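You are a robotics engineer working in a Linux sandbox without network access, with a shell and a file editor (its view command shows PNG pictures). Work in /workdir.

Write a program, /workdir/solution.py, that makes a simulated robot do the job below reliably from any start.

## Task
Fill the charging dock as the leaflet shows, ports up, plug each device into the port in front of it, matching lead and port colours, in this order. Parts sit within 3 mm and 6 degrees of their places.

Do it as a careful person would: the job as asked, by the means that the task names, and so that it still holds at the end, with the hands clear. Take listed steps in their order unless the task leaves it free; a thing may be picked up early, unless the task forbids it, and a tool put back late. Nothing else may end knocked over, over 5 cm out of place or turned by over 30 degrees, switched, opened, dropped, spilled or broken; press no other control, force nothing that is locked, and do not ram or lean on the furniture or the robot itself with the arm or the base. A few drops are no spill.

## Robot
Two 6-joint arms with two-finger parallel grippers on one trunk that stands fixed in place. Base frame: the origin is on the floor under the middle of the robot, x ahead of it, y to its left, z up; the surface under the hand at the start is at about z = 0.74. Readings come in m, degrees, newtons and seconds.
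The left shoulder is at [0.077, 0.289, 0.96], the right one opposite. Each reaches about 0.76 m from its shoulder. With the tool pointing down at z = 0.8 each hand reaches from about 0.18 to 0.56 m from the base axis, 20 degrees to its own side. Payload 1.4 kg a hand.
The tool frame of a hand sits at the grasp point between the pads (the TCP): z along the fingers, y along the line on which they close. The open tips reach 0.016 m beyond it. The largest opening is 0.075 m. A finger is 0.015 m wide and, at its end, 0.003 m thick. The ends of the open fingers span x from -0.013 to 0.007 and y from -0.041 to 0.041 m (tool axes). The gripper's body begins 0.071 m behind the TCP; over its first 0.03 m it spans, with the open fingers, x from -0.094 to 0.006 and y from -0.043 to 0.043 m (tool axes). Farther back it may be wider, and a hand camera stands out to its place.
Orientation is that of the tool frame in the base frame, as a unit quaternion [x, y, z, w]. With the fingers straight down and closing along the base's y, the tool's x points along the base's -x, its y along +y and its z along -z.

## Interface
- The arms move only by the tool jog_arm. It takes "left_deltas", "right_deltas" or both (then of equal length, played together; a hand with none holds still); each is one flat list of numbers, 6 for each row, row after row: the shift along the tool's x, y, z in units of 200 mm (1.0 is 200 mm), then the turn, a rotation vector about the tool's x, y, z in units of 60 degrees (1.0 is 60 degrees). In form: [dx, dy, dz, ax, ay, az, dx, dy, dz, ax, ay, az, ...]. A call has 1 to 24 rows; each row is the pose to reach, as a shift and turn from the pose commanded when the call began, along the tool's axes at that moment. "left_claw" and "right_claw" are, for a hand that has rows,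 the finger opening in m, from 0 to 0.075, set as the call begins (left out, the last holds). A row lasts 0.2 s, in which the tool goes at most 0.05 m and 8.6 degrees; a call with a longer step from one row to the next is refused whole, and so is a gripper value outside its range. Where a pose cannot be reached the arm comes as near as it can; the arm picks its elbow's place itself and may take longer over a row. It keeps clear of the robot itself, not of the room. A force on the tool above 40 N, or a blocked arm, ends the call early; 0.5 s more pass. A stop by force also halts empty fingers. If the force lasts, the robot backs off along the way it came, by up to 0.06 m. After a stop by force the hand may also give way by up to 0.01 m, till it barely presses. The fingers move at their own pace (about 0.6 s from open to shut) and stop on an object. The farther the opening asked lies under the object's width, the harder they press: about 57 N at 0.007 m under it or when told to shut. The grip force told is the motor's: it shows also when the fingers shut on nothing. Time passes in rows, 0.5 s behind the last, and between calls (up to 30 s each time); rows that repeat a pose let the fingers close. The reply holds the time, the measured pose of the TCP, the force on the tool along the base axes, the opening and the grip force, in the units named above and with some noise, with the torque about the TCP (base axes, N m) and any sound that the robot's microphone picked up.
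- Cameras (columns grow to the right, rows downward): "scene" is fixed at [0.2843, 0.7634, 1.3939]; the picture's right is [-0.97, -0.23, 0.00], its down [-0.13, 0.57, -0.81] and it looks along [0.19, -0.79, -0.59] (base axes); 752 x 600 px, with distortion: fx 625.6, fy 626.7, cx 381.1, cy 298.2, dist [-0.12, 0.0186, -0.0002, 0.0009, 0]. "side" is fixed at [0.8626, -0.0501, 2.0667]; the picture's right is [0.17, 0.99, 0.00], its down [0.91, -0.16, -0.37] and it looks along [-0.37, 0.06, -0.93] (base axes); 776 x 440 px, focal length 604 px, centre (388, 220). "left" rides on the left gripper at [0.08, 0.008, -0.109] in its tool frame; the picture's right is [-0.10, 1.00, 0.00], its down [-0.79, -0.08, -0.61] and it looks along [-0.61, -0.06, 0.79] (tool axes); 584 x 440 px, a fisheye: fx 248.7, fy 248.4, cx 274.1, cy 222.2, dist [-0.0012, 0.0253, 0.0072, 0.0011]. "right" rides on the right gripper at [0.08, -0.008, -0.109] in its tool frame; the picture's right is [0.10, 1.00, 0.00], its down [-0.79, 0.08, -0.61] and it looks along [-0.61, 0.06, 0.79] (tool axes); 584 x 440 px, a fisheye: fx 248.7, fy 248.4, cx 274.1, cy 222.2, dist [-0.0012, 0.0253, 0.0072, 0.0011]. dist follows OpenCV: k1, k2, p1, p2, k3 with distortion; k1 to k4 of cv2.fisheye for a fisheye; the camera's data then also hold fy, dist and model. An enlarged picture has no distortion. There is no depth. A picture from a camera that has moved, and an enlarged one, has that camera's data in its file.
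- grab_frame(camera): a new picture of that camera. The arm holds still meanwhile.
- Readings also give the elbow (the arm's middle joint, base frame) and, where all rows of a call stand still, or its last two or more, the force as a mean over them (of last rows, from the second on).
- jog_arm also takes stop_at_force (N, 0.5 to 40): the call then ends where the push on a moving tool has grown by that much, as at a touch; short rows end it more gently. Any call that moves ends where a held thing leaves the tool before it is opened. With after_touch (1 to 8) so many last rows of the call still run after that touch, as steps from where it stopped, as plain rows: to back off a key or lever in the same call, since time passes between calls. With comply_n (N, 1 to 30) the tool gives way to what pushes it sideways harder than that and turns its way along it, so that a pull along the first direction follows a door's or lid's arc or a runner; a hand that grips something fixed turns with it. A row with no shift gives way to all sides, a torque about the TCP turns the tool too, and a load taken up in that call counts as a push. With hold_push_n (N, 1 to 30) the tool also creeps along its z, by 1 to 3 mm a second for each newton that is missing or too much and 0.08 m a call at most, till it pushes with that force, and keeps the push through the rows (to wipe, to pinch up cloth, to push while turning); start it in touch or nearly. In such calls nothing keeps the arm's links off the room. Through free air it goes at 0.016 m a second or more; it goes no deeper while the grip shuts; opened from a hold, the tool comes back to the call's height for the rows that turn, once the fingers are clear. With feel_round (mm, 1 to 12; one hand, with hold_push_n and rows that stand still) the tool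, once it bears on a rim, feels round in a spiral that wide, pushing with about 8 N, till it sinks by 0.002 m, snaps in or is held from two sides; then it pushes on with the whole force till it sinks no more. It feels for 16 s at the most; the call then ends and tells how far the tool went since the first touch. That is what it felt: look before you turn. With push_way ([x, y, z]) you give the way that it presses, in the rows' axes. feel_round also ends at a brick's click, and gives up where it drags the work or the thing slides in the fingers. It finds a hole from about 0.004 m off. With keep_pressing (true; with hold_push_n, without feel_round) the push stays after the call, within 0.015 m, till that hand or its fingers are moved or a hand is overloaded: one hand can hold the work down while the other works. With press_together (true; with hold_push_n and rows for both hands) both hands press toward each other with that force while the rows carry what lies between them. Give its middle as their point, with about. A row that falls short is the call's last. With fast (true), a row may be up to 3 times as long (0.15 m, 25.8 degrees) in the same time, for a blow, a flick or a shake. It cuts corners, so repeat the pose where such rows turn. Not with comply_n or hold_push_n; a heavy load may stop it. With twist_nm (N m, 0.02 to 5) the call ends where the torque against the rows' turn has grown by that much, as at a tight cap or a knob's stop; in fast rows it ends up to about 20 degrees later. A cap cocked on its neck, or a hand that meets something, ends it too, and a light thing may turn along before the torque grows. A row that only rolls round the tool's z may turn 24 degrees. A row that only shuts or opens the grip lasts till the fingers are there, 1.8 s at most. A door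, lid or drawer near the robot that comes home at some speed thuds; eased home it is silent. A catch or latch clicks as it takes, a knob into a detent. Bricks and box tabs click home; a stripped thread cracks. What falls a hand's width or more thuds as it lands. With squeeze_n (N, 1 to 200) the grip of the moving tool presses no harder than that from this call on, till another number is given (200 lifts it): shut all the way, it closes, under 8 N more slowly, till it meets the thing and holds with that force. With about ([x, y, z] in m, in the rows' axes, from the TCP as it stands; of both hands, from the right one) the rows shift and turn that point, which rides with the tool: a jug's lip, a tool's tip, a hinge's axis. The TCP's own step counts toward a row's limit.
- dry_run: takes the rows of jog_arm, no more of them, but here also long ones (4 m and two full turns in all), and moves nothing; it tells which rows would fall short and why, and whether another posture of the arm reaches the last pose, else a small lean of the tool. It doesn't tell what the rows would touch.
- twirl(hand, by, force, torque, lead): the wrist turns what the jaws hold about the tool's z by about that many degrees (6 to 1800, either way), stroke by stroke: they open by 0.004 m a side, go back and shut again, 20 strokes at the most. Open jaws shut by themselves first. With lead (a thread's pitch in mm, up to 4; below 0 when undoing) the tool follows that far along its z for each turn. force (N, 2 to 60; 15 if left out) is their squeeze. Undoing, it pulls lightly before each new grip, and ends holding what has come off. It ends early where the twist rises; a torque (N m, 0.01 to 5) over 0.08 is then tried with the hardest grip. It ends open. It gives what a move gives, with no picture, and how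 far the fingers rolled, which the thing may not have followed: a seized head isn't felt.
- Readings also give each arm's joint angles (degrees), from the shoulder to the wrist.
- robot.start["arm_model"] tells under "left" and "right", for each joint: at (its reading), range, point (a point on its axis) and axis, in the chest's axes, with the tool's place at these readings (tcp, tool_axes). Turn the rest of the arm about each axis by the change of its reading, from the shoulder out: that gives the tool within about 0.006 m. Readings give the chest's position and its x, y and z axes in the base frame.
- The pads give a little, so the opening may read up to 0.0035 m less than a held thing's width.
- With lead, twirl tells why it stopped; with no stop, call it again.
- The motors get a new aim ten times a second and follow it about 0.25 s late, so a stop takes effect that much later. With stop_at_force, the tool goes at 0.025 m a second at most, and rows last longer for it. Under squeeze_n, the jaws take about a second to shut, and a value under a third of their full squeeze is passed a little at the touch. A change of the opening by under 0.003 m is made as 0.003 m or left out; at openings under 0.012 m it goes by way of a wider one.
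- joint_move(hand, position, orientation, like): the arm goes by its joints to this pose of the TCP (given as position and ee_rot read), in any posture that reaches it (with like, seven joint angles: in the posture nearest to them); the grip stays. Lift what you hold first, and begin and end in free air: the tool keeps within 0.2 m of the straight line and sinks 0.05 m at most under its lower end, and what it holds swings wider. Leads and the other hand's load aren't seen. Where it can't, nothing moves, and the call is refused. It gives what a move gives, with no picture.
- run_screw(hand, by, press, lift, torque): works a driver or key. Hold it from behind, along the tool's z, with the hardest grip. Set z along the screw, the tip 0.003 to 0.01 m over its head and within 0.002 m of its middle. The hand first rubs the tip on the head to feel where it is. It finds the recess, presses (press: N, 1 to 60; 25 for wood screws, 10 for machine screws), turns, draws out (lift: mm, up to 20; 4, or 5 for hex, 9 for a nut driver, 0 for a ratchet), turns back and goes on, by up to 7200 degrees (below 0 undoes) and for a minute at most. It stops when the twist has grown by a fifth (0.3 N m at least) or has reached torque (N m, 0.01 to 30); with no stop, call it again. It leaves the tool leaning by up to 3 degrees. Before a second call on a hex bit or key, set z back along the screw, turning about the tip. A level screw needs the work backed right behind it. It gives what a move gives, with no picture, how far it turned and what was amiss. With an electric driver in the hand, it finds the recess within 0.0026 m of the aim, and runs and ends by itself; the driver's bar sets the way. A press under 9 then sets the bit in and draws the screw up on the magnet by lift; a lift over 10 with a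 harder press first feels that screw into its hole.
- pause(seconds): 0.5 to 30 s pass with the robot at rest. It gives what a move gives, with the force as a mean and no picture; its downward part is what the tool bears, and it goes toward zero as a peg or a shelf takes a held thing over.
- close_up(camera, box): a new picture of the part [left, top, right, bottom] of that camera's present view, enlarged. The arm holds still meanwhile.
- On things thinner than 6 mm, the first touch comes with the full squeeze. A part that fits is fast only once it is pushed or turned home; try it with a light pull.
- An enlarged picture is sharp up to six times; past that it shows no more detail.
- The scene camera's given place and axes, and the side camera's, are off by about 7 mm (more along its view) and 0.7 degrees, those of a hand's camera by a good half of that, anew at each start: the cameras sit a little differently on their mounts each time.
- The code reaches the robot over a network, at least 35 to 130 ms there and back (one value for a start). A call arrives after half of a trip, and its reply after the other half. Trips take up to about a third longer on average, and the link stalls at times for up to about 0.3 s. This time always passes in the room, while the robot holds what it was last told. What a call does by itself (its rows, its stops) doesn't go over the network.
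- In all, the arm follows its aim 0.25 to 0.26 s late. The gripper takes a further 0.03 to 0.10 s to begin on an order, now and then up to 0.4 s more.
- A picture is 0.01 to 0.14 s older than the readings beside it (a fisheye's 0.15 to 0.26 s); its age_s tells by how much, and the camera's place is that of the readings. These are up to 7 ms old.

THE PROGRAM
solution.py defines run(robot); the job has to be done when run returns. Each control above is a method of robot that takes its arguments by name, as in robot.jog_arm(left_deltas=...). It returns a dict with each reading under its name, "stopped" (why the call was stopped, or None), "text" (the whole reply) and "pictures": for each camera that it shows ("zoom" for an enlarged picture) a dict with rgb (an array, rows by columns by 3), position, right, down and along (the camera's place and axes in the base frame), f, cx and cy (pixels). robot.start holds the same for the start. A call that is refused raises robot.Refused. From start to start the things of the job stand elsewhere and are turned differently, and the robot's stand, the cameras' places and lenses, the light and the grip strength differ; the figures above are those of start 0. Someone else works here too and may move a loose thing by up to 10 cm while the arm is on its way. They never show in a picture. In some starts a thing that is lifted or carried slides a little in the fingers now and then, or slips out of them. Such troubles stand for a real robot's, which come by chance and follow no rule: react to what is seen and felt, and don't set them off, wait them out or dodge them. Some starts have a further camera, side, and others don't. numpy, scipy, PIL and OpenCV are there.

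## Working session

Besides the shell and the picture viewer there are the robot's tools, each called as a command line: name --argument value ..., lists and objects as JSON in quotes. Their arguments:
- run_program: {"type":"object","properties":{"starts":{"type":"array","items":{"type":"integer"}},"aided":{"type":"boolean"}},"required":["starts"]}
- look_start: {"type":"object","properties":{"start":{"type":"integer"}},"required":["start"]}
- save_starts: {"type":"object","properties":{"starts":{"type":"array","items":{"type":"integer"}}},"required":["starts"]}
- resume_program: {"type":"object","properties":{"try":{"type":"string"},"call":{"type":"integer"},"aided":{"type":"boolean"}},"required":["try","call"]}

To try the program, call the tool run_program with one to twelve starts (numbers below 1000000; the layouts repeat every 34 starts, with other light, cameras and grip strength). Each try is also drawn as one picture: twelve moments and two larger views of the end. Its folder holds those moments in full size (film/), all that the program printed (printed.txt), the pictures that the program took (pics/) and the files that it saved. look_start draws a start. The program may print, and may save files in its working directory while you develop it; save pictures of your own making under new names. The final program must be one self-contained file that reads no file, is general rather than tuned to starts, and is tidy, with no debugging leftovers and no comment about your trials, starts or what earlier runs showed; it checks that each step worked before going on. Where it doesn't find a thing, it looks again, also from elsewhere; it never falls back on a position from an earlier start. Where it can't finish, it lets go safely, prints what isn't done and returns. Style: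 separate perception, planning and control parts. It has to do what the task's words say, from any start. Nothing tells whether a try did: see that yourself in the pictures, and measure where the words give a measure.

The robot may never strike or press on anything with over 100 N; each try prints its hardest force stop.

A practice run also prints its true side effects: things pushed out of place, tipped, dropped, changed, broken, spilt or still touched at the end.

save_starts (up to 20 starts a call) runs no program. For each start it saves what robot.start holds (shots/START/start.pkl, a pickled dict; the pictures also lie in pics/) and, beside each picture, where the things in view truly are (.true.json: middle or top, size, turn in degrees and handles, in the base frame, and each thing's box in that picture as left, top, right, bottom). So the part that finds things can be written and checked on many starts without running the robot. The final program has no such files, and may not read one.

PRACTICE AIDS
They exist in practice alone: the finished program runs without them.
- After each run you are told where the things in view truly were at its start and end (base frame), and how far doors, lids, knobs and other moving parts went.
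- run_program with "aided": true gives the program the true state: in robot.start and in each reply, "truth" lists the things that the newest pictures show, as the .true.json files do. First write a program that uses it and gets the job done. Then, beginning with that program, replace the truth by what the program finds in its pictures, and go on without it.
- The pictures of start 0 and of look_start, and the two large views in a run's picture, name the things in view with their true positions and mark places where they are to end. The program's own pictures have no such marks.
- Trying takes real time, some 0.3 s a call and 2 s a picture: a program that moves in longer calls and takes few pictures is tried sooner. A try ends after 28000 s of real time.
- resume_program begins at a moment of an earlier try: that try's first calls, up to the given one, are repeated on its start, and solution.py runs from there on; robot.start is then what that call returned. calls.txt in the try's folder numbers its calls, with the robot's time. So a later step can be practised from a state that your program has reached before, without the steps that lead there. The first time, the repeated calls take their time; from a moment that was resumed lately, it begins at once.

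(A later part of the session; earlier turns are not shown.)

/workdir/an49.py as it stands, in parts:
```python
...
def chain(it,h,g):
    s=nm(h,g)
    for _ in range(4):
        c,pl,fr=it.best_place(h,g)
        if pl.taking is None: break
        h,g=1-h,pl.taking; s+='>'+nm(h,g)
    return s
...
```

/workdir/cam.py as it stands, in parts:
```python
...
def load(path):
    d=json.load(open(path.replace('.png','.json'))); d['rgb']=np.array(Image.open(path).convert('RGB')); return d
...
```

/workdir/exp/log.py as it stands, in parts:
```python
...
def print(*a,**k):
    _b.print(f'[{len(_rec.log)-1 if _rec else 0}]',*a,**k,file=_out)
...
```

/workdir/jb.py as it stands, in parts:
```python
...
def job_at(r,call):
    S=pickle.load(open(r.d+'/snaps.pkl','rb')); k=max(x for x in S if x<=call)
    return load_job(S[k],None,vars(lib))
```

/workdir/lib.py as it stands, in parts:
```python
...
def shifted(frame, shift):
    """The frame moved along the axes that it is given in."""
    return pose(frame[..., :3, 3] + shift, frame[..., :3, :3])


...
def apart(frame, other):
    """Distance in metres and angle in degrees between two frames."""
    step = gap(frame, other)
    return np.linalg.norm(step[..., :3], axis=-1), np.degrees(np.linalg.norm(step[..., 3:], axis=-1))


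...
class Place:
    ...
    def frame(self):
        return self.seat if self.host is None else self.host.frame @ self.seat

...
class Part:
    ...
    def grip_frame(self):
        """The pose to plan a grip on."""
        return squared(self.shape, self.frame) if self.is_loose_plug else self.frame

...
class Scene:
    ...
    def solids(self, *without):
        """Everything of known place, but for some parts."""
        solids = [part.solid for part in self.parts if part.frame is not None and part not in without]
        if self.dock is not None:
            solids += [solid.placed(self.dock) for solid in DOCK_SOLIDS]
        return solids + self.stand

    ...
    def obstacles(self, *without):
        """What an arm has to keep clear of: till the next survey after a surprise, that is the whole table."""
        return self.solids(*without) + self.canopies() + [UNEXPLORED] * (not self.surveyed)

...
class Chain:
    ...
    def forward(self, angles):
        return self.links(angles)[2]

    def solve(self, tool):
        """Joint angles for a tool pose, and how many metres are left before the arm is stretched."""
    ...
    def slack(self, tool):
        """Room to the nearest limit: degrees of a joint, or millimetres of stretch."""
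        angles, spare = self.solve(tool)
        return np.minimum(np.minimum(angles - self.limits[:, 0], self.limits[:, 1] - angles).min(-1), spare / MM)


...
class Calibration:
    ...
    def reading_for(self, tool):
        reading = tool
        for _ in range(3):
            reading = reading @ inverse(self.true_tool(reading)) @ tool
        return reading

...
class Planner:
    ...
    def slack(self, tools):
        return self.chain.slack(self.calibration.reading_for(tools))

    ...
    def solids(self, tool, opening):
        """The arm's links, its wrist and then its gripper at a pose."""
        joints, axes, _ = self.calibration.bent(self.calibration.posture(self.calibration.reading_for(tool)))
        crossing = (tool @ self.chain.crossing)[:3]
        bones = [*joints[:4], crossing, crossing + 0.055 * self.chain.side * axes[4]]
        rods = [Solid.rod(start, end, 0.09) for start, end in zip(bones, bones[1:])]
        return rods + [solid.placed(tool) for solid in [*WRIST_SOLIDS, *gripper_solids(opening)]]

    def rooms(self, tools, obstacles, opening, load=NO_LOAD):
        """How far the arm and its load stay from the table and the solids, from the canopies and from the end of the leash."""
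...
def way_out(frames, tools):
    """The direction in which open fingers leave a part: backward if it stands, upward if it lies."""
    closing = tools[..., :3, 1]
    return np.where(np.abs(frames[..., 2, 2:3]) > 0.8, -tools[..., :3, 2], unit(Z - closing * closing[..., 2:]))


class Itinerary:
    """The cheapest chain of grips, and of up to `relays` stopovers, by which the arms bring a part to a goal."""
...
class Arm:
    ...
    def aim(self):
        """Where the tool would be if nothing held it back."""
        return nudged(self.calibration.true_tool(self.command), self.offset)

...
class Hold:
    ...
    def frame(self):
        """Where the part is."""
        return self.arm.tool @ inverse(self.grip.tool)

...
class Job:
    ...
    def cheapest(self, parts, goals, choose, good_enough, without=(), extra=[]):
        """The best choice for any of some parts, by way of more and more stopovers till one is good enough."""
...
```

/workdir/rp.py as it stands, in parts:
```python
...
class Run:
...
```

```bash
cd /workdir && for s in 70 71 72 73 74 75 76 77 78 79 80 81; do echo == $s; grep 'pinched\|lifted\|laid\|stopped in\|missed the .* lead' runs/036_start$s/out.txt | awk '{printf "%s %.1f %s; ", $2,$3,$4} END {print ""}' | cut -c1-420; done; diff src_ctx14/80_hands.py src/80_hands.py | grep -n -A12 'pinch' | tail -50; grep -n 'PINCH' src/*.py src_ctx14/*.py
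```

```text
== 70
pinched 2.5 24.7; lifted 2.5 24.7; laid 2.5 24.3; pinched 0.7 57.5; lifted 0.5 58.2; laid 0.0 45.8; pinched 2.3 21.5; lifted 2.5 22.2; laid 2.5 22.2; pinched 3.0 21.2; lifted 3.0 21.6; laid 3.0 21.3; pinched 2.5 21.1; lifted 2.5 21.1; laid 2.5 20.7; pinched 0.9 35.3; lifted 0.9 35.0; laid 0.5 32.6; 
== 71
SETBACK 0.0 right; pinched 1.9 23.0; lifted 2.2 23.4; laid 2.2 23.4; pinched 2.2 22.7; lifted 2.4 23.7; laid 2.4 23.8; pinched 2.2 23.1; lifted 2.2 23.5; laid 2.2 23.7; 
== 72
pinched 2.4 21.4; lifted 2.4 21.6; laid 2.4 21.3; pinched 0.0 35.7; lifted 0.0 36.1; laid 0.0 36.2; pinched 2.2 24.4; lifted 2.2 21.6; laid 2.2 22.0; STOP 0.0 left; pinched 1.5 33.3; lifted 1.5 33.9; laid 1.5 33.1; pinched 2.6 21.0; lifted 2.6 21.0; laid 2.6 20.4; pinched 2.2 23.8; lifted 2.4 22.1; laid 2.4 21.8; 
== 73
pinched 2.1 23.3; lifted 2.3 22.9; laid 2.1 22.8; pinched 0.0 38.9; lifted 0.0 38.5; laid 0.0 38.3; pinched 1.3 36.2; lifted 1.3 36.1; laid 1.1 35.2; pinched 0.0 38.0; lifted 0.0 37.7; laid 0.0 38.3; 
== 74
pinched 2.6 21.1; lifted 2.6 19.7; laid 2.3 20.0; pinched 2.0 19.0; lifted 1.7 17.9; laid 1.7 16.9; pinched 0.7 52.8; lifted 0.7 52.3; laid 0.0 43.5; pinched 2.3 22.8; lifted 2.3 22.2; laid 2.3 22.6; STOP 0.0 right; STOP 0.0 right; STOP 0.0 right; STOP 0.0 right; SETBACK 0.0 right; pinched 2.3 29.8; lifted 2.0 27.9; laid 2.0 28.2; 
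== 75
pinched 2.4 21.2; lifted 2.4 21.5; laid 2.4 21.5; pinched 2.4 16.0; lifted 2.4 16.4; laid 2.4 16.0; pinched 0.7 53.3; lifted 0.3 52.4; laid 0.3 51.3; pinched 1.0 50.0; lifted 1.0 50.3; laid 0.7 48.5; 
== 76
pinched 2.4 22.2; lifted 2.4 22.4; laid 2.4 22.4; pinched 0.0 36.5; lifted 0.0 37.2; laid 0.0 36.6; STOP 0.0 right; STOP 0.0 right; SETBACK 0.0 right; STOP 0.0 right; STOP 0.0 right; STOP 0.0 right; STOP 0.0 right; STOP 0.0 right; STOP 0.0 right; STOP 0.0 right; STOP 0.0 right; pinched 0.5 53.7; lifted 0.5 53.5; laid 0.0 42.5; pinched 0.0 39.4; lifted 0.0 38.7; laid 0.0 39.0; 
== 77
SETBACK 0.0 left; pinched 2.6 24.3; lifted 2.6 23.7; laid 2.6 23.7; pinched 2.2 27.1; lifted 1.9 26.3; laid 1.9 26.0; pinched 2.6 21.4; lifted 2.6 21.9; laid 2.6 21.8; pinched 2.1 22.6; lifted 2.2 22.6; laid 2.2 22.4; pinched 2.6 21.4; lifted 2.7 22.1; laid 2.7 22.4; 
== 78
pinched 2.7 22.4; lifted 2.7 23.0; laid 2.7 22.5; pinched 0.4 59.8; lifted 0.4 59.7; laid 0.0 48.1; pinched 0.8 53.2; lifted 0.4 50.1; laid 0.0 37.1; pinched 0.0 41.9; lifted 0.0 41.1; laid 0.0 41.6; 
== 79
pinched 2.3 22.3; lifted 2.3 23.1; laid 2.3 23.0; pinched 0.0 42.0; lifted 0.0 41.3; laid 0.0 42.0; pinched 2.1 22.1; lifted 2.1 21.5; laid 2.1 22.1; pinched 0.8 46.7; lifted 0.8 46.6; laid 0.8 45.7; pinched 2.7 19.3; lifted 2.7 19.3; laid 2.7 19.5; 
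== 80
pinched 2.3 25.3; lifted 2.3 25.2; laid 2.3 25.3; SETBACK 0.0 right; SETBACK 0.0 right; SETBACK 0.0 right; SETBACK 0.0 right; SETBACK 0.0 right; SETBACK 0.0 right; SETBACK 0.0 right; 
== 81
pinched 2.5 27.7; lifted 2.2 26.8; laid 2.2 27.2; pinched 2.5 18.7; lifted 2.5 19.1; laid 2.5 19.2; pinched 2.5 22.9; lifted 2.5 23.0; laid 2.5 23.3; pinched 2.0 27.3; lifted 1.7 26.4; laid 1.7 26.0; 
src/56_grip.py:11:PINCH_OPENING, PINCH_WIDTH = 13 * MM, 2 * MM
src/58_places.py:93:                and planner.clearance(tools[:1], solids, PINCH_OPENING, load)[0] > 5 * MM
src/58_places.py:94:                and planner.clearance(tools[::-3], solids, PINCH_OPENING).min() > 8 * MM):
src/58_places.py:115:    room = planner.clearance(shifted(tools, 6 * MM * Z), scene.solids(), PINCH_OPENING)
src/80_hands.py:108:            arm.set_fingers(PINCH_OPENING)
src/80_hands.py:404:        self.touch_down(arm, pinch, PINCH_OPENING)
src/80_hands.py:407:        arm.set_fingers(PINCH_WIDTH)
src/80_hands.py:421:            arm.set_fingers(PINCH_OPENING)
src_ctx14/56_grip.py:11:PINCH_OPENING, PINCH_WIDTH = 13 * MM, 1.2 * MM
src_ctx14/58_places.py:93:                and planner.clearance(tools[:1], solids, PINCH_OPENING, load)[0] > 5 * MM
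src_ctx14/58_places.py:94:                and planner.clearance(tools[::-3], solids, PINCH_OPENING).min() > 8 * MM):
src_ctx14/58_places.py:115:    room = planner.clearance(shifted(tools, 6 * MM * Z), scene.solids(), PINCH_OPENING)
src_ctx14/80_hands.py:106:            arm.set_fingers(PINCH_OPENING)
src_ctx14/80_hands.py:394:        self.touch_down(arm, pinch, PINCH_OPENING)
src_ctx14/80_hands.py:397:        arm.set_fingers(PINCH_WIDTH, squeeze_n=20)
src_ctx14/80_hands.py:411:            arm.set_fingers(PINCH_OPENING, squeeze_n=200)
```

```bash
cd /workdir && cat > an90.py <<'E'
import pickle,numpy as np,sys,glob
np.set_printoptions(suppress=True,precision=1,linewidth=200)
for a in sys.argv[2:]:
    s,f,t=a.split(':')[:3]; print('==',s)
    log=pickle.load(open(glob.glob(f'runs/{sys.argv[1]}_start{s}')[0]+'/log.pkl','rb'))[0]
    for k in range(int(f),int(t)+1):
        n,kw,r=log[k]
        if n!='jog_arm' or 'refused' in r: print(k,n,kw.get('camera'),r.get('refused','')); continue
        h='left' if 'left_deltas' in kw else 'right'
        extra=[l for l in r['text'].split('\n') if 'reach' in l or 'heard' in l.lower()]
        print(k,h[0],len(kw[h+'_deltas'])//6,'claw',kw.get(h+'_claw'),'P',np.array(r[h+'_position'])*1000,'F',r[h+'_ft_force'],'w',round(r[h+'_width']*1000,1),r[h+'_finger_force'],*([np.array(r[h+'_joint angles'])[[0,1,3,4,5,6]]] if a.count(':')>2 else []),(r['stopped'] or '')[:70],*[e[:230] for e in extra])
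E
python3 an90.py 048 84:598:607 85:645:654 86:421:428 90:622:628 91:448:454 93:703:709 86:1333:1341
```

```text
== 84
598 r 20 claw None P [ 478.7 -456.7  789.3] F [0.4, -0.2, -0.2] w 12.5 0.0 
599 r 4 claw None P [ 477.9 -458.4  773.2] F [0.3, 0.8, 1.7] w 12.5 0.0 
600 r 4 claw None P [ 478.5 -457.5  765.1] F [0.4, -0.3, 1.3] w 12.5 0.0 
601 r 2 claw None P [ 477.1 -456.6  763.6] F [-0.3, 0.1, 1.4] w 12.5 0.0 
602 r 4 claw None P [ 477.4 -456.5  756.1] F [-0.5, 0.0, 1.1] w 12.5 0.1 
603 r 3 claw None P [ 476.6 -456.3  753.4] F [-2.5, 1.1, 5.0] w 12.5 0.1 
604 r 3 claw None P [ 476.9 -455.5  753.2] F [-2.7, 0.6, 8.7] w 12.5 0.0 
605 r 4 claw 0.002 P [ 477.8 -456.1  753.8] F [-1.3, 0.1, 0.9] w 3.4 2.7 stopped in row 2 (right hand): the held thing left the tool; the comma
606 r 3 claw None P [ 476.6 -455.7  772.7] F [0.6, -0.2, -4.0] w 3.1 9.1 
607 r 13 claw None P [369.7 -84.  967. ] F [0.7, 0.9, -1.3] w 3.1 8.8 
== 85
645 r 4 claw None P [ 321.8 -379.2  773.9] F [-2.3, 0.6, 2.0] w 12.6 0.0 
646 r 3 claw None P [ 322.9 -379.4  770.1] F [-2.5, 0.8, 1.4] w 12.6 0.0 
647 r 3 claw None P [ 323.4 -379.4  765. ] F [0.1, -0.1, 1.1] w 12.6 0.1 
648 r 4 claw None P [ 324.3 -379.9  757.5] F [-0.1, -0.1, 1.0] w 12.6 0.1 
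649 r 3 claw None P [ 324.6 -379.6  755.7] F [-0.1, 0.1, 3.0] w 12.6 0.0 
650 r 3 claw None P [ 324.3 -379.7  754.6] F [-0.5, -1.0, 12.7] w 12.6 0.0 
651 r 4 claw 0.002 P [ 324.  -380.3  755.3] F [-1.8, 0.7, 3.1] w 3.2 3.5 stopped in row 2 (right hand): the held thing left the tool; the comma
652 r 3 claw None P [ 323.5 -380.2  763.9] F [1.7, -0.3, -0.7] w 3.1 6.9 stopped in row 2 (right hand): the held thing left the tool; the comma
653 r 15 claw None P [513.9   3.5 987.7] F [-1.6, -0.5, 0.1] w 3.1 6.8 
654 r 2 claw None P [516.6   5.5 984.1] F [-4.8, -3.2, -1.4] w 3.1 6.6 
== 86
421 r 4 claw None P [ 338.9 -342.5  773.5] F [-0.4, -0.1, 1.5] w 13.3 0.1 
422 r 3 claw None P [ 338.5 -342.2  767.8] F [-0.4, 0.2, 1.4] w 13.3 0.1 
423 r 3 claw None P [ 339.1 -343.2  763.9] F [-0.2, 0.8, 1.5] w 13.3 0.1 
424 r 4 claw None P [ 338.5 -342.6  755.7] F [0.6, -0.8, 2.5] w 13.3 0.1 
425 r 3 claw None P [ 338.  -342.4  754. ] F [-4.9, 1.7, 10.8] w 13.3 0.0 
426 r 4 claw 0.002 P [ 339.2 -343.   754.4] F [-0.2, 0.6, 1.9] w 3.5 4.0 stopped in row 2 (right hand): the held thing left the tool; the comma
427 r 3 claw None P [ 339.9 -342.7  763.3] F [-1.9, 0.5, 0.2] w 3.0 9.0 stopped in row 2 (right hand): the held thing left the tool; the comma
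428 r 16 claw None P [452.7  71.9 987.8] F [-3.6, -3.1, -2.1] w 3.0 8.6 
== 90
622 r 3 claw None P [ 507.2 -352.7  767.8] F [-3.0, -0.6, 1.1] w 13.0 0.2 
623 r 3 claw None P [ 507.8 -351.8  765.4] F [0.6, -0.2, 0.9] w 13.0 0.1 
624 r 4 claw None P [ 507.8 -351.8  758.1] F [-0.4, -0.5, 1.2] w 13.0 0.1 
625 r 2 claw None P [ 508.1 -352.   755.8] F [-5.0, 0.1, 5.0] w 13.0 0.0 
626 r 2 claw None P [ 507.8 -352.2  755.1] F [-1.9, -0.1, 7.8] w 13.0 0.0 
627 r 4 claw 0.002 P [ 510.5 -353.2  755.9] F [-0.4, 0.4, 3.1] w 3.2 6.5 stopped in row 2 (right hand): the held thing left the tool; the comma
628 r 12 claw None P [ 504.1 -117.5 1012. ] F [-6.1, -2.3, -3.0] w 3.2 6.2 
== 91
448 r 4 claw None P [ 333.6 -197.1  775.4] F [1.5, -0.5, 3.0] w 13.1 0.4 
449 r 3 claw None P [ 333.3 -196.4  770.4] F [0.7, 0.2, 1.6] w 13.1 0.2 
450 r 3 claw None P [ 332.5 -197.1  767.9] F [0.0, 0.1, 0.4] w 13.1 0.0 
451 r 4 claw None P [ 331.4 -197.4  760. ] F [0.3, 0.5, 2.8] w 13.1 0.1 
452 r 3 claw None P [ 331.6 -197.4  758.7] F [0.2, -1.1, 8.7] w 13.1 0.0 
453 r 4 claw 0.002 P [ 326.6 -197.7  759.2] F [0.3, -0.3, 5.0] w 1.7 53.1 stopped in row 4 (right hand): the held thing left the tool; the comma
454 r 6 claw None P [ 279.7 -202.1  861.3] F [1.8, 1.2, 0.0] w 0.9 52.8 
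== 93
703 r 4 claw None P [ 511.4 -350.3  777.5] F [-2.9, 0.7, 2.7] w 14.4 0.0 
704 r 4 claw None P [ 511.7 -349.9  770.9] F [0.0, -0.5, 2.9] w 14.4 0.1 
705 r 3 claw None P [ 511.9 -350.   766.5] F [0.0, -0.3, 1.5] w 14.4 0.1 
706 r 4 claw None P [ 511.8 -349.1  758.4] F [-6.9, 0.1, 3.4] w 14.4 0.7 
707 r 3 claw None P [ 512.2 -349.4  757.9] F [-6.6, 0.3, 7.7] w 14.4 0.6 
708 r 4 claw 0.002 P [ 514.4 -348.5  758.5] F [-1.6, -0.5, 1.7] w 2.0 0.0 stopped in row 3 (right hand): the held thing left the tool; the comma
709 r 2 claw None P [ 514.3 -348.7  778.5] F [-3.3, 0.6, -0.4] w 3.4 1.4 
== 86
1333 r 4 claw None P [ 531.2 -274.6  752.1] F [-2.7, 0.6, 5.6] w 15.0 0.3 
1334 r 3 claw None P [ 532.2 -275.3  751.5] F [-2.9, 0.8, 8.3] w 14.0 0.9 
1335 r 4 claw 0.002 P [ 532.8 -277.1  751.7] F [-3.0, 0.6, 7.3] w 3.2 6.5 
1336 r 6 claw None P [ 530.4 -274.6  767.6] F [0.8, 0.8, -2.0] w 3.2 5.5 
1337 r 23 claw None P [ 532.2 -273.1 1028.5] F [-3.7, -1.4, -1.7] w 3.0 5.6 
1338 r 17 claw None P [ 483.  -223.5 1029.6] F [1.5, -0.3, 0.7] w 2.3 0.1 stopped in row 5 (right hand): the held thing left the tool; the comma heard: thud, thud
1339 r 4 claw 0.013000000000000001 P [ 483.  -223.5 1029.5] F [-0.1, 0.3, 0.2] w 13.1 0.1 
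1340 r 4 claw None P [ 483.6 -222.8 1064.8] F [-3.6, -1.9, -2.2] w 13.1 0.1 
1341 r 9 claw None P [309.7 -92.3 937.2] F [-2.6, -0.5, -0.6] w 13.1 0.1 
```

```bash
cd /workdir && python3 an90.py 048 85:76:79:j 85:102:106:j 85:148:149:j 85:185:185:j 85:239:241:j 85:1245:1247:j 85:1482:1483:j 82:935:937:j 82:1372:1374:j | cut -c1-380
```

```text
== 85
76 r 13 claw None P [104.7  82.  952.9] F [-0.5, 0.6, 1.4] w 75.0 0.1 [ 92.   14.4  96.4  57.1 124.4  83.1] 
77 close_up right 
78 r 18 claw None P [103.4  84.2 952.2] F [-0.1, -2.5, -0.8] w 75.0 0.1 [ 90.7  14.9  95.3  56.8 120.8  78.3]  right hand out of reach, approached as far as the arm can: row 2 (row 2: the arm would meet the robot's body; short by 0.004 m and 7.0 degrees)
79 r 10 claw None P [ 367.6  -17.2 1009.2] F [-4.6, -5.0, -2.6] w 75.0 0.1 [ 41.8  24.7  67.2  75.  102.   70.1] 
== 85
102 l 13 claw None P [189.4 111.2 985.3] F [-0.1, -1.6, 0.4] w 74.6 0.1 [ 28.8 -16.6 124.1  69.5  38.4 -86.3] 
103 close_up left 
104 l 22 claw None P [ 87.1  33.6 947.4] F [-1.2, -2.1, 0.2] w 74.6 0.1 [ 96.8   1.4 111.8  68.1 124.5  78.3]  left hand out of reach, approached as far as the arm can: row 19 (row 19: the arm would meet the robot's body; short by 0.005 m and 3.0 degrees)
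105 l 13 claw None P [115.   17.2 950.4] F [-0.1, 5.2, -2.4] w 74.6 0.1 [ 88.3   4.6 106.7  68.5 120.3  79.9]  left hand out of reach, approached as far as the arm can: row 2 (row 2: the arm would meet the robot's body; short by 0.01 m and 3.0 degrees)
106 l 12 claw None P [403.7  62.  948.5] F [-3.1, 1.4, -1.8] w 74.6 0.1 [28.1 28.2 76.8 68.9 88.3 81. ] 
== 85
148 close_up right 
149 r 19 claw None P [100.3 -12.4 955. ] F [-0.3, -2.0, -1.2] w 75.0 0.1 [ 83.4   4.  104.9  68.3 106.7  75.2]  right hand out of reach, approached as far as the arm can: row 14 (row 14: the arm would meet the robot's body; short by 0.008 m and 6.0 degrees)
== 85
185 r 10 claw None P [ 79.1  30.4 958.1] F [-0.5, -3.6, -1.9] w 75.0 0.1 [ 95.2   1.2 110.   51.6 120.   63.6]  right hand out of reach, approached as far as the arm can: row 1 (row 1: the arm would meet the robot's body; short by 0.013 m and 5.0 degrees)
== 85
239 l 13 claw None P [145.9 139.5 965.4] F [0.9, -0.7, 2.0] w 74.6 0.1 [ 56.5  -4.6 113.8  77.5  89.6  20.6] 
240 l 12 claw None P [ 91.7  59.9 960.9] F [-0.1, -3.4, 2.1] w 74.6 0.0 [ 98.8  -2.5 113.7  76.6 128.   96.7]  left hand out of reach, approached as far as the arm can: row 10 (row 10: the arm would meet the robot's body; short by 0.009 m and 5.0 degrees)
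241 l 12 claw None P [110.7  43.5 963.3] F [0.2, 2.0, -2.1] w 74.6 0.1 [ 91.5   0.7 108.8  76.3 124.2  96.2]  left hand out of reach, approached as far as the arm can: row 2 (row 2: the arm would meet the robot's body; short by 0.019 m and 6.0 degrees)
== 85
1245 close_up scene 
1246 r 8 claw None P [416.8 -43.2 830. ] F [0.5, 0.0, -3.5] w 17.7 57.1 [ 41.8  28.8 144.6 -62.4 106.9   2.4] 
1247 r 3 claw None P [416.2 -41.2 829.7] F [0.7, -0.2, -2.9] w 17.7 56.8 [ 41.8  28.8 144.6 -62.4 106.3   2.5]  right hand out of reach, approached as far as the arm can: row 1 (row 1: the arm would meet the other arm; short by 0.004 m and 0.0 degrees)
== 85
1482 r 2 claw None P [ 414.3 -155.   819.6] F [-2.0, -1.0, 2.4] w 16.0 57.2 [ 31.9  17.  145.9 -33.8 117.3  18.5] 
1483 r 13 claw None P [413.3 -99.8 820.6] F [-1.5, -2.5, 0.6] w 16.0 56.8 [ 40.1  20.9 137.5 -26.1 122.7  25. ]  right hand out of reach, approached as far as the arm can: row 12 (row 12: the arm would meet the other arm; short by 0.004 m and 0.0 degrees)
== 82
935 r 2 claw None P [ 502.5 -132.7  886. ] F [3.6, -0.5, 0.8] w 7.0 53.6 [ 12.5  39.8  74.7  54.6  52.6 -73.6] 
936 r 2 claw None P [ 502.5 -132.7  885.9] F [1.8, 0.4, 1.3] w 7.0 52.7 [ 12.5  39.8  74.7  54.6  52.6 -73.6] 
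937 r 5 claw None P [ 502.5 -132.6  884.1] F [4.2, 0.7, 0.9] w 7.0 52.8 [ 12.5  39.9  75.   54.3  52.6 -73.6]  right hand out of reach, approached as far as the arm can: row 5 (row 5: the arm would meet the other arm; short by 0.004 m and 0.0 degrees)
== 82
1372 close_up left 
1373 r 8 claw None P [ 424.1 -148.   825.7] F [-2.3, -1.8, 0.2] w 16.2 49.4 [ 27.4  18.5 125.8   2.1 107.   22.4] 
1374 r 3 claw None P [ 423.3 -147.7  819.4] F [0.2, 0.0, 0.7] w 16.2 49.5 [ 27.5  19.3 126.8   0.1 107.   22.4]  right hand out of reach, approached as far as the arm can: row 3 (row 3: the arm would meet the other arm; short by 0.003 m and 0.0 degrees)
```

```bash
cd /workdir && grep -v '  home\|anchor' runs/048_start87/out.txt | sed -n 18,60p | cut -c1-170;  python3 an90.py 048 87:93:98:j
```

```text
[46] sight 0.98 [-0.15 -1.18  0.73  0.    0.14 -0.04]
[66] rack 0.84 0.83 [386.36 132.18 739.98] -19.909485219275084
[66] find speaker [(np.float64(1.54), array([335.83, 362.24, 739.41])), (np.float64(0.32), array([712.74, -13.75, 739.89]))]
[66] find slim battery pack [(np.float64(1.62), array([ 631.42, -118.99,  739.73])), (np.float64(0.47), array([659.12, 201.43, 739.87])), (np.float64(0.38), array([692.58
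[66] find big battery pack [(np.float64(1.46), array([514.97, 354.87, 739.96])), (np.float64(0.67), array([661.69, 130.56, 740.15])), (np.float64(0.6), array([712.59, -66
[66] PICK divider 5.8 right [-19.91 -20.     0.  ] 0.016
[70]   measure divider 0.89 40 0.83 [ 0.11  0.01  0.1  -0.03  0.13 -0.49]
[73]   gripped 4.3 4.500000000000001 [-1.4 -1.6 -0.1]
[74] PUT 0.3 True [ 504.45 -190.99  760.  ]
[79]   gauge divider 3 0.73 110 1.0 [-0.88 -0.19  0.63 -0.24  0.32 -0.44]
[79]   align [-0.98 -0.57 10.93 -0.22  0.27 -0.64]
[86]   gauge divider 3 0.73 110 1.0 [-0.19  0.02  0.5   0.13 -0.11 -0.15]
[90]   tap [0. 0.] [-0.23 -0.81 -4.96  0.04  0.05 -0.08] [-0.1 -0.7  1.3]
[91]   down [-0.45 -1.36 -0.07  0.15 -0.64 -0.05] [ 2.4  0.5 10.7]
[95]   measure divider 0.91 40 0.98 [-0.04 -0.11 -0.02 -0.48 -0.07  0.18]
[95] PICK divider 7.1 right [-19.91 -40.     0.  ] 0.016
[97] SETBACK no free way for the arm
[119] rack 0.78 0.75 [386.44 132.79 739.99] -20.124093142688608
[119] find speaker [(np.float64(1.53), array([336.02, 362.52, 739.41])), (np.float64(0.25), array([716.97, -10.29, 740.07]))]
[119] find slim battery pack [(np.float64(1.55), array([ 630.29, -117.66,  740.14])), (np.float64(1.54), array([ 630.29, -117.67,  740.16])), (np.float64(0.43), array([65
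[119] find big battery pack [(np.float64(1.44), array([515.25, 355.81, 740.54])), (np.float64(0.66), array([662.71, 125.57, 740.24])), (np.float64(0.65), array([662.7 , 1
[119] PICK divider 7.3 right [-20.12 -53.     0.  ] 0.016
[119] SETBACK no free way for the arm
[143] rack 0.77 0.83 [385.86 131.61 739.98] -20.03676906692862
[143] find speaker [(np.float64(1.55), array([335.79, 362.18, 739.25])), (np.float64(0.17), array([714.42, -18.18, 740.07]))]
[143] find slim battery pack [(np.float64(1.58), array([ 631.2 , -118.98,  740.13])), (np.float64(0.36), array([658.6 , 198.77, 739.97])), (np.float64(0.18), array([727.1
[143] find big battery pack [(np.float64(1.42), array([514.98, 354.43, 739.98])), (np.float64(0.41), array([643.98, 316.38, 739.99])), (np.float64(0.39), array([644.33, 3
[143] PICK divider 7.1 right [-20.04 -40.    -0.  ] 0.016
[143] SETBACK no free way for the arm
[166] rack 0.75 0.74 [386.27 131.89 739.98] -20.015491862343204
[166] find speaker [(np.float64(1.45), array([335.79, 362.07, 739.33])), (np.float64(0.29), array([716.51, -26.45, 739.88]))]
[166] find slim battery pack [(np.float64(1.49), array([ 631.15, -118.91,  740.09])), (np.float64(0.41), array([658.57, 199.59, 740.09])), (np.float64(0.37), array([692.0
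[166] find big battery pack [(np.float64(1.41), array([515.28, 354.53, 740.08])), (np.float64(0.66), array([662.14, 129.29, 739.99])), (np.float64(0.42), array([644.52, 3
[166] PICK divider 7.1 right [-20.02 -40.     0.  ] 0.016
[166] SETBACK no free way for the arm
[190] rack 0.75 0.77 [386.31 132.25 740.01] -19.91462079293993
[190] find speaker [(np.float64(1.61), array([336.14, 361.99, 739.41])), (np.float64(0.33), array([714.74, -15.84, 740.03]))]
[190] find slim battery pack [(np.float64(1.53), array([ 630.84, -118.1 ,  739.93])), (np.float64(0.43), array([658.46, 202.62, 739.98])), (np.float64(0.37), array([691.0
[190] find big battery pack [(np.float64(1.35), array([514.93, 353.8 , 739.8 ])), (np.float64(0.57), array([708.69, -60.53, 739.97])), (np.float64(0.57), array([708.38, -
[190] PICK divider 7.1 right [-19.91 -40.     0.  ] 0.016
[190] SETBACK no free way for the arm
[215] rack 0.76 0.78 [386.24 131.86 739.95] -19.975003786673067
[215] find speaker [(np.float64(1.44), array([336.17, 362.27, 739.32])), (np.float64(0.26), array([711.53, -24.85, 739.97]))]
== 87
93 r 4 claw 0.0115 P [ 500.5 -213.5  810.8] F [-0.4, 0.8, -0.6] w 10.9 0.0 [11.7 39.5 90.3 31.9 94.2 10.3] 
94 r 6 claw None P [ 489.8 -212.4  839.4] F [1.3, 0.1, -1.0] w 10.9 0.1 [12.1 34.9 91.  35.9 94.3 10.6] 
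95 close_up right 
96 r 3 claw None P [ 489.7 -212.8  865.5] F [-0.1, 0.2, -1.6] w 10.9 0.0 [12.  32.9 88.  40.9 94.3 10.6] 
97 r 4 claw 0.0205 P [ 489.9 -213.   865.7] F [-0.5, -0.7, -1.3] w 19.9 0.0 [12.  32.9 88.  41.  94.2 10.5] 
98 r 5 claw None P [ 489.6 -214.4  922.9] F [0.0, 0.6, -1.5] w 19.9 0.1 [11.9 30.3 78.8 52.8 94.2 10.5] 
```

```bash
cd /workdir && cat jb.py; cat src/56_grip.py
```

```text
"""helper: job snapshots"""
import pickle
from fits import *
import lib
lib.NOTES=[]
_src=open('exp/log.py').read().split('import pickle as _pk, builtins')[0]
exec(_src)
def job_at(r,call):
    S=pickle.load(open(r.d+'/snaps.pkl','rb')); k=max(x for x in S if x<=call)
    return load_job(S[k],None,vars(lib))


# ======================================================================
# Planning: grips and the way of a part to its goal
# ======================================================================

FINGERTIP = np.array([(-5, 0, 15.5), (6, 0, 15.5)]) * MM
HALF_TURNS = pose(rotation=turn(Z, np.array([0.0, 180.0])))
STAND_OFF = 35 * MM
GRIP_PLAYS, TAKING_PLAY, RELEASE_PLAY, CAGE_PLAY = (16 * MM, 7 * MM), 12 * MM, 7 * MM, 18 * MM
PINCH_OPENING, PINCH_WIDTH = 13 * MM, 2 * MM


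@dataclass
class Grip:
    """The tool's pose in a part's frame, and the part's width between the pads."""
    tool: np.ndarray
    width: float
    fee: float = 0.0

    def opening(self, play):
        return min(self.width + play, WIDE_OPEN)

    def rolls(self, shape, opening):
        """The grips that this one may have become on a plug, going by the opening: on its edges, its faces or two corners."""
        grips = []
        for across in (0, 90, 61, 119):
            tool = pose(rotation=turn(Z, wrap(across - heading(self.tool[:3, 1]), 180))) @ self.tool
            grips.append(Grip(tool, np.abs(turn(Z, across) @ X) @ shape.size).closed_at(tool))
        misfits = [abs(grip.width - 0.8 * MM - opening) for grip in grips]
        return [grip for grip, misfit in zip(grips, misfits) if misfit < min(misfits) + 0.1 * MM]

    def closed_at(self, tool):
        """The grip that results when the fingers close at another pose, and square the part up between them."""
        closing = unit(self.tool[:3, 1] * (1, 1, 0))
        pad = apply(tool, PAD)
        rotation = spin(np.cross(tool[:3, 1], closing)) @ tool[:3, :3]
        return replace(self, tool=pose(pad - closing * (pad @ closing) - rotation @ PAD, rotation))


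def grip_heights(shape, tilt):
    """Where along a part the pads may sit. On a plug, they can leave one end free for the other hand."""
    if not shape.is_plug:
        return [shape.size[2] - 14 * MM if abs(tilt) < 60 else shape.body.centre[2]]
    if abs(tilt) < 60:
        return shape.size[2] - np.array([11.5, 6, 3]) * MM
    if abs(tilt) > 140:
        return [shape.tip]
    return np.array([shape.tip, shape.size[2] - 2 * MM]) - 2 * MM * np.sign(tilt)


def grips_of(shape, standing):
    """Grips on a part's upper end and, if it doesn't stand, steep ones across it."""
    tilts = (10, 25, 40, 53) if shape.is_plug else (-45, -25, -12, 0, 10, 20, 30, 40, 53)
    tilts += () if standing else (-135, -112, -90, -68, 70, 90, 110, 127) + (-155, 155) * shape.is_plug
    grips = []
    for yaw, tilt in itertools.product((0, 90, 180, 270), tilts):
        rotation, forward, edgewise = hand_rotation(yaw, tilt), turn(Z, yaw) @ X * np.sign(tilt), yaw % 180 == 90
        for rank, height in enumerate(grip_heights(shape, tilt)):
            point = height * Z - rotation @ PAD
            if 42 < abs(tilt) < 140:
                beyond = np.max((point + FINGERTIP @ rotation.T) @ forward) - np.abs(forward) @ shape.size / 2 + 1.2 * MM
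                point = point - max(beyond, 0) * forward
            fee = 1.5 * edgewise + 0.5 * (tilt < 0) + (abs(tilt - 15) / 50 + rank ** 2 / 2 if abs(tilt) < 60 else abs(abs(tilt) - 90) / 80)
            grips.append(Grip(pose(point, rotation), shape.size[1 - edgewise], fee))
    return grips


def way_out(frames, tools):
    """The direction in which open fingers leave a part: backward if it stands, upward if it lies."""
    closing = tools[..., :3, 1]
    return np.where(np.abs(frames[..., 2, 2:3]) > 0.8, -tools[..., :3, 2], unit(Z - closing * closing[..., 2:]))


class Itinerary:
    """The cheapest chain of grips, and of up to `relays` stopovers, by which the arms bring a part to a goal."""

    MOVE_FEE, WINDING_FEE = 4.0, 0.0

    def __init__(self, part, goals, stopovers, relays, planners, obstacles):
        self.part, self.planners, self.obstacles = part, planners, obstacles
        self.places = goals + stopovers
        self.ways = list(itertools.product(range(len(planners)), grips_of(part.shape, part.standing)))
        self.fees = np.array([place.fee for place in self.places])
        self.to_go = np.where(np.arange(len(self.places)) < len(goals), self.fees, np.inf)
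        self.known_efforts = np.full((len(self.ways), len(self.places)), np.nan)
        for _ in range(relays):
            for way, onward in enumerate([self.onward(way) for way in range(len(self.ways))]):
                better = self.fees + onward < self.to_go
                self.to_go[better] = np.minimum(self.to_go[better], self.fees[better] + self.efforts(way, better) + onward)

    def efforts(self, way, chosen):
        """The efforts of one hand and grip at some of the places."""
        missing = np.flatnonzero(chosen & np.isnan(self.known_efforts[way]))
        if len(missing):
            self.known_efforts[way, missing] = self.efforts_at([self.places[k] for k in missing], *self.ways[way], RELEASE_PLAY).min(1)
        return self.known_efforts[way, chosen]

    def onward(self, way):
        """What is left to pay once the part is held by one hand and grip."""
        useful = np.isfinite(self.to_go)
        return self.MOVE_FEE + np.min(self.efforts(way, useful) + self.to_go[useful], initial=np.inf)

    def efforts_at(self, places, hand, grip, play):
        """How awkward a grip is at each place, either way round; infinite where it can't be done."""
        planner = self.planners[hand]
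        frames = np.array([place.frame for place in places])[:, None] @ HALF_TURNS
        rises = np.array([place.depth + 25 * MM for place in places])[:, None, None] * Z
        tools = frames @ grip.tool
        poses = np.array([tools, shifted(tools, rises), shifted(tools, STAND_OFF * way_out(frames, tools))])
        tilts = np.degrees(np.arccos(np.clip(-tools[..., 2, 2], -1, 1)))
        slack, hopeful = np.zeros(tilts.shape), (tilts < [[place.most_tilt] for place in places]) & (planner.chain.slack(tools) > -15)
        if hopeful.any():
            slack[hopeful] = planner.slack(poses[:, hopeful]).min(0)
        efforts, reached = np.full(slack.shape, np.inf), slack > 3
        if reached.any():
            room = planner.clearance(poses[:, reached].reshape(-1, 4, 4), self.obstacles, (grip.width, grip.opening(play)))
            room = np.maximum(room.reshape(3, -1).min(0), 0) / MM
            eyes = (tools[reached] @ planner.calibration.mount)[:, :3, 3]
            hidden = ~in_sight(eyes, (frames[..., :3, 3] + rises - 22 * MM * Z)[reached], self.obstacles, 0.0)
            fees = grip.fee + hidden + np.maximum(tilts[reached] - 55, 0) / 9 + planner.reluctance(tools[reached])
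            efforts[reached] = np.where(room > 0.3, fees + 8 / slack[reached] + 2 / (1 + room), np.inf)
        return efforts

    def best_grip(self):
        """The cost of the whole way from where the part is, and the hand, grip and play to begin it with."""
        here, best = [Place(self.part.grip_frame, self.part.depth)], (np.inf, None, None, None)
        for (way, (hand, grip)), play in itertools.product(enumerate(self.ways), GRIP_PLAYS):
            costs = self.efforts_at(here, hand, grip, play)[0] + 12 * MM / play
            if costs.min() + self.MOVE_FEE < best[0] and costs.min() + self.onward(way) < best[0]:
                best = costs.min() + self.onward(way), hand, Grip(HALF_TURNS[costs.argmin()] @ grip.tool, grip.width), play
        return best

    def winding(self, hand, start, tools):
        """A fee for turning the joints far from a pose, which winds a cord round the hand."""
        chain = self.planners[hand].chain
        return self.WINDING_FEE * np.sum(((chain.solve(tools)[0] - chain.solve(start)[0]) / 130) ** 2, -1)

    def best_place(self, hand, grip, tool):
        """The cost of the rest of the way from a tool pose with the part held in some grip, the next place, and its pose there."""
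        touching = [place if place.depth else Place(shifted(place.frame, 4 * MM * Z)) for place in self.places]
        frames = np.array([place.frame for place in self.places])[:, None] @ HALF_TURNS
        costs = self.efforts_at(touching, hand, grip, RELEASE_PLAY) + self.winding(hand, tool, frames @ grip.tool)
        costs += np.minimum(self.to_go, 100 + self.fees)[:, None]
        index, half_turn = np.unravel_index(costs.argmin(), costs.shape)
        return costs.min(), self.places[index], frames[index, half_turn]


DIRECTIONS = turn(Z, 137.5 * np.arange(800)) @ turn(X, np.degrees(np.arccos(np.linspace(-1, 1, 800)))) @ Z


def extents(grip, play):
    """Where, along each direction, the pieces of a gripping hand begin and where they end."""
    sections = [np.vstack(finger_section(z, grip.opening(play))) for z in FINGER_Z]
    bulky = [np.vstack(sections[:3]), PALM.corners] + [solid.corners for solid in WRIST_SOLIDS]
    pieces = [np.vstack(sections[2:])] + [1.15 * corners - 0.15 * corners.mean(0) for corners in bulky]
    heights = [apply(grip.tool, corners) @ DIRECTIONS.T for corners in pieces]
    return np.array([(piece.min(0), piece.max(0)) for piece in heights], np.float32).swapaxes(0, 1)


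def room_between(beginnings, giving):
    """How far a taking hand, given by where its pieces begin, stays from the hand that lets go."""
    return np.min([(beginnings - end).max(-1).min(-1) for end in extents(giving, RELEASE_PLAY)[1]], 0)


class Passing(Itinerary):
    """The cheapest chain of grips by which a plug goes from hand to hand, up to `relays` times, and on to a goal."""

    WINDING_FEE = 1.0

    def __init__(self, part, goals, meetings, relays, planners, obstacles):
        super().__init__(part, goals, [], 0, planners, obstacles)
        self.meetings, self.tolls = np.array([place.frame for place in meetings]), np.array([place.fee for place in meetings])
        self.hands = np.array([hand for hand, _ in self.ways])
        self.beginnings = np.array([extents(grip, TAKING_PLAY)[0] for _, grip in self.ways])
        self.strains, self.flanks = np.swapaxes([self.at_meetings(*way) for way in self.ways], 0, 1)
        self.rests = self.directs = np.array([Itinerary.onward(self, way) for way in range(len(self.ways))])
        passes = (self.passes(*way, *meeting) for way, *meeting in zip(self.ways, self.strains, self.flanks))
        fewest = np.array([np.sort(np.partition(costs, 2)[:, :3]) for costs in passes])
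        for _ in range(relays):
            self.rests = np.minimum(self.rests, np.min(np.minimum(fewest[..., 2], fewest[..., 0] + 5) + self.rests, 1))

    def onward(self, way):
        return self.rests[way]

    def at_meetings(self, hand, grip, least_slack=8):
        """How awkward a hand and grip are at each meeting, and how far the wrist keeps to its own side there."""
        planner, tools = self.planners[hand], self.meetings @ grip.tool
        flanks = planner.chain.side * ((tools @ planner.chain.crossing)[:, 1] - tools[:, 1, 3])
        strains = np.full(len(tools), np.inf)
        hopeful = (flanks > 0) & (tools[:, 2, 2] < 0.3) & (planner.chain.slack(tools) > 0)
        if hopeful.any():
            tools = tools[hopeful]
            slack = np.minimum(planner.slack(tools), planner.slack(tools @ pose(-STAND_OFF * Z)) + 2)
            usable = (slack > least_slack) & (planner.clearance(tools, self.obstacles, grip.width) > Planner.MARGIN)
            strains[hopeful] = np.where(usable, 15 / slack + 4 * np.maximum(tools[:, 2, 2], 0) + planner.reluctance(tools) / 3, np.inf)
        return strains, flanks

    def passes(self, hand, grip, strains, flanks, least_room=2):
        """The cost of passing the plug from a hand and grip to each way, at each meeting."""
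        others, fees = self.hands != hand, np.full(len(self.ways), np.inf)
        room = room_between(self.beginnings[others], grip) / MM
        fees[others] = np.where(room > least_room, self.MOVE_FEE + 8 / np.maximum(room, 1), np.inf)
        return fees[:, None] + strains + self.tolls + np.where(flanks + self.flanks > 0.17, self.strains, np.inf)

    def deepened(self, way, giving):
        """A way's grip, farther onto the plug as long as there is room and no other hand has to take over from it."""
        grip = self.ways[way][1]
        for deeper in (replace(grip, tool=grip.tool @ pose(advance * MM * Z)) for advance in (3, 2, 1)):
            if self.rests[way] == self.directs[way] and room_between(extents(deeper, TAKING_PLAY)[0], giving) > 3 * MM:
                return deeper
        return grip

    def best_place(self, hand, grip, tool):
        """As a grip never turns out quite as planned, this puts up with less room than the plan did."""
        costs = self.passes(hand, grip, *self.at_meetings(hand, grip, 4), -0.5) + self.rests[:, None] - self.MOVE_FEE
        costs += self.winding(hand, tool, self.meetings @ grip.tool)
        direct = super().best_place(hand, grip, tool)
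        for way, meeting in zip(*np.unravel_index(np.argsort(costs, None)[:min(np.sum(costs < direct[0]), 200)], costs.shape)):
            frame, taking = self.meetings[meeting], self.ways[way][1]
            arms = (self.planners[hand], frame @ grip.tool), (self.planners[1 - hand], frame @ taking.tool)
            if all(planner.clearance(tool[None], other.solids(other_tool, 0.0)[:5], 0.0)[0] > Planner.MARGIN
                   for (planner, tool), (other, other_tool) in (arms, arms[::-1])):
                return costs[way, meeting], Place(frame, taking=self.deepened(way, grip)), frame
        return direct
```

```bash
cd /workdir && cat fits.py | head -40; cat > an91.py <<'E'
from jb import *
import sys
np.set_printoptions(suppress=True,precision=1,linewidth=200)
r=Run('048_start87') if 'Run' in globals() else None
job=job_at(r,119); sc=job.scene
goal=sc.slots[3]
parts=[p for p in sc.dividers if p.place not in sc.slots]
cost,hand,grip,play,part=job.cheapest(parts,[goal],lib.Itinerary.best_grip,11)
arm=job.arms[hand]; print(cost,hand,play,part.frame[:3,3]*1000, arm.opening)
tool=part.grip_frame@grip.tool
goalp=lib.shifted(tool,lib.STAND_OFF*lib.way_out(part.frame,tool))
obs=sc.obstacles()+arm.partner.solids()
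print('start',arm.aim[:3,3]*1000,arm.chain.solve(arm.aim),arm.planner.slack(arm.aim))
print('goal',goalp[:3,3]*1000,arm.chain.solve(goalp)[0],arm.chain.solve(goalp)[1]*1000,arm.planner.slack(goalp), arm.chain.solve(arm.calibration.reading_for(goalp)))
print(arm.planner.rooms(np.array([arm.aim,goalp]),obs,arm.opening)*1000)
f=arm.chain.forward(arm.chain.solve(goalp)[0]); print(lib.apart(f,goalp), arm.planner.slack(f))
print('partner',arm.partner.tool[:3,3]*1000)
E
python3 an91.py
```

```text
import sys
from rp import *
from lib import *
SH={s.name:s for s in (DIVIDER,RACK,*DEVICES,*WIDE_PLUGS,*NARROW_PLUGS)}
def show(r,calls,cols=3,w=520,out='pics/a.png',crop=False):
    ims=[]
    for c in calls:
        v=r.view(c); im=v.rgb.copy(); P=None
        for n in r.notes:
            if n[0]=='fit' and n[1]==c:
                P=apply(n[3],shape_edges(SH[n[2]],v,n[3]).points); draw(v,P,im=im)
        for n in r.tagged('dock'): draw(v,apply(n[1],DOCK_EDGES.points),(255,0,255),im=im)
        ims.append(label(im,c))
    tile(ims,out,cols,w)
if __name__=='__main__':
    r=Run(sys.argv[1]); show(r,[int(x) for x in sys.argv[4:]],int(sys.argv[2]),int(sys.argv[3]))
7.265865376692014 1 0.016 [393.3 151.6 745. ] 0.0199
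start [ 240. -520.  990.] (array([-49.7,   3. ,  98.3,  69.3,  86.6, -19.5]), np.float64(0.13420123938312467)) 16.242747042838303
goal [361.1 163.4 816.9] [ 68.1  82.7  13.8  81.2 143.   87. ] -3.6067031969186925 16.57379660655295 (array([ 67.1,  67.6,  42.9,  66.5, 142.9,  84.5]), np.float64(0.01657379660655295))
[[32.  32.  32. ]
 [ 7.7 32.  32. ]]
(np.float64(0.003669560570550849), np.float64(0.0014784868799635788)) 20.28911827095503
partner [240.9 522.2 992.1]
```

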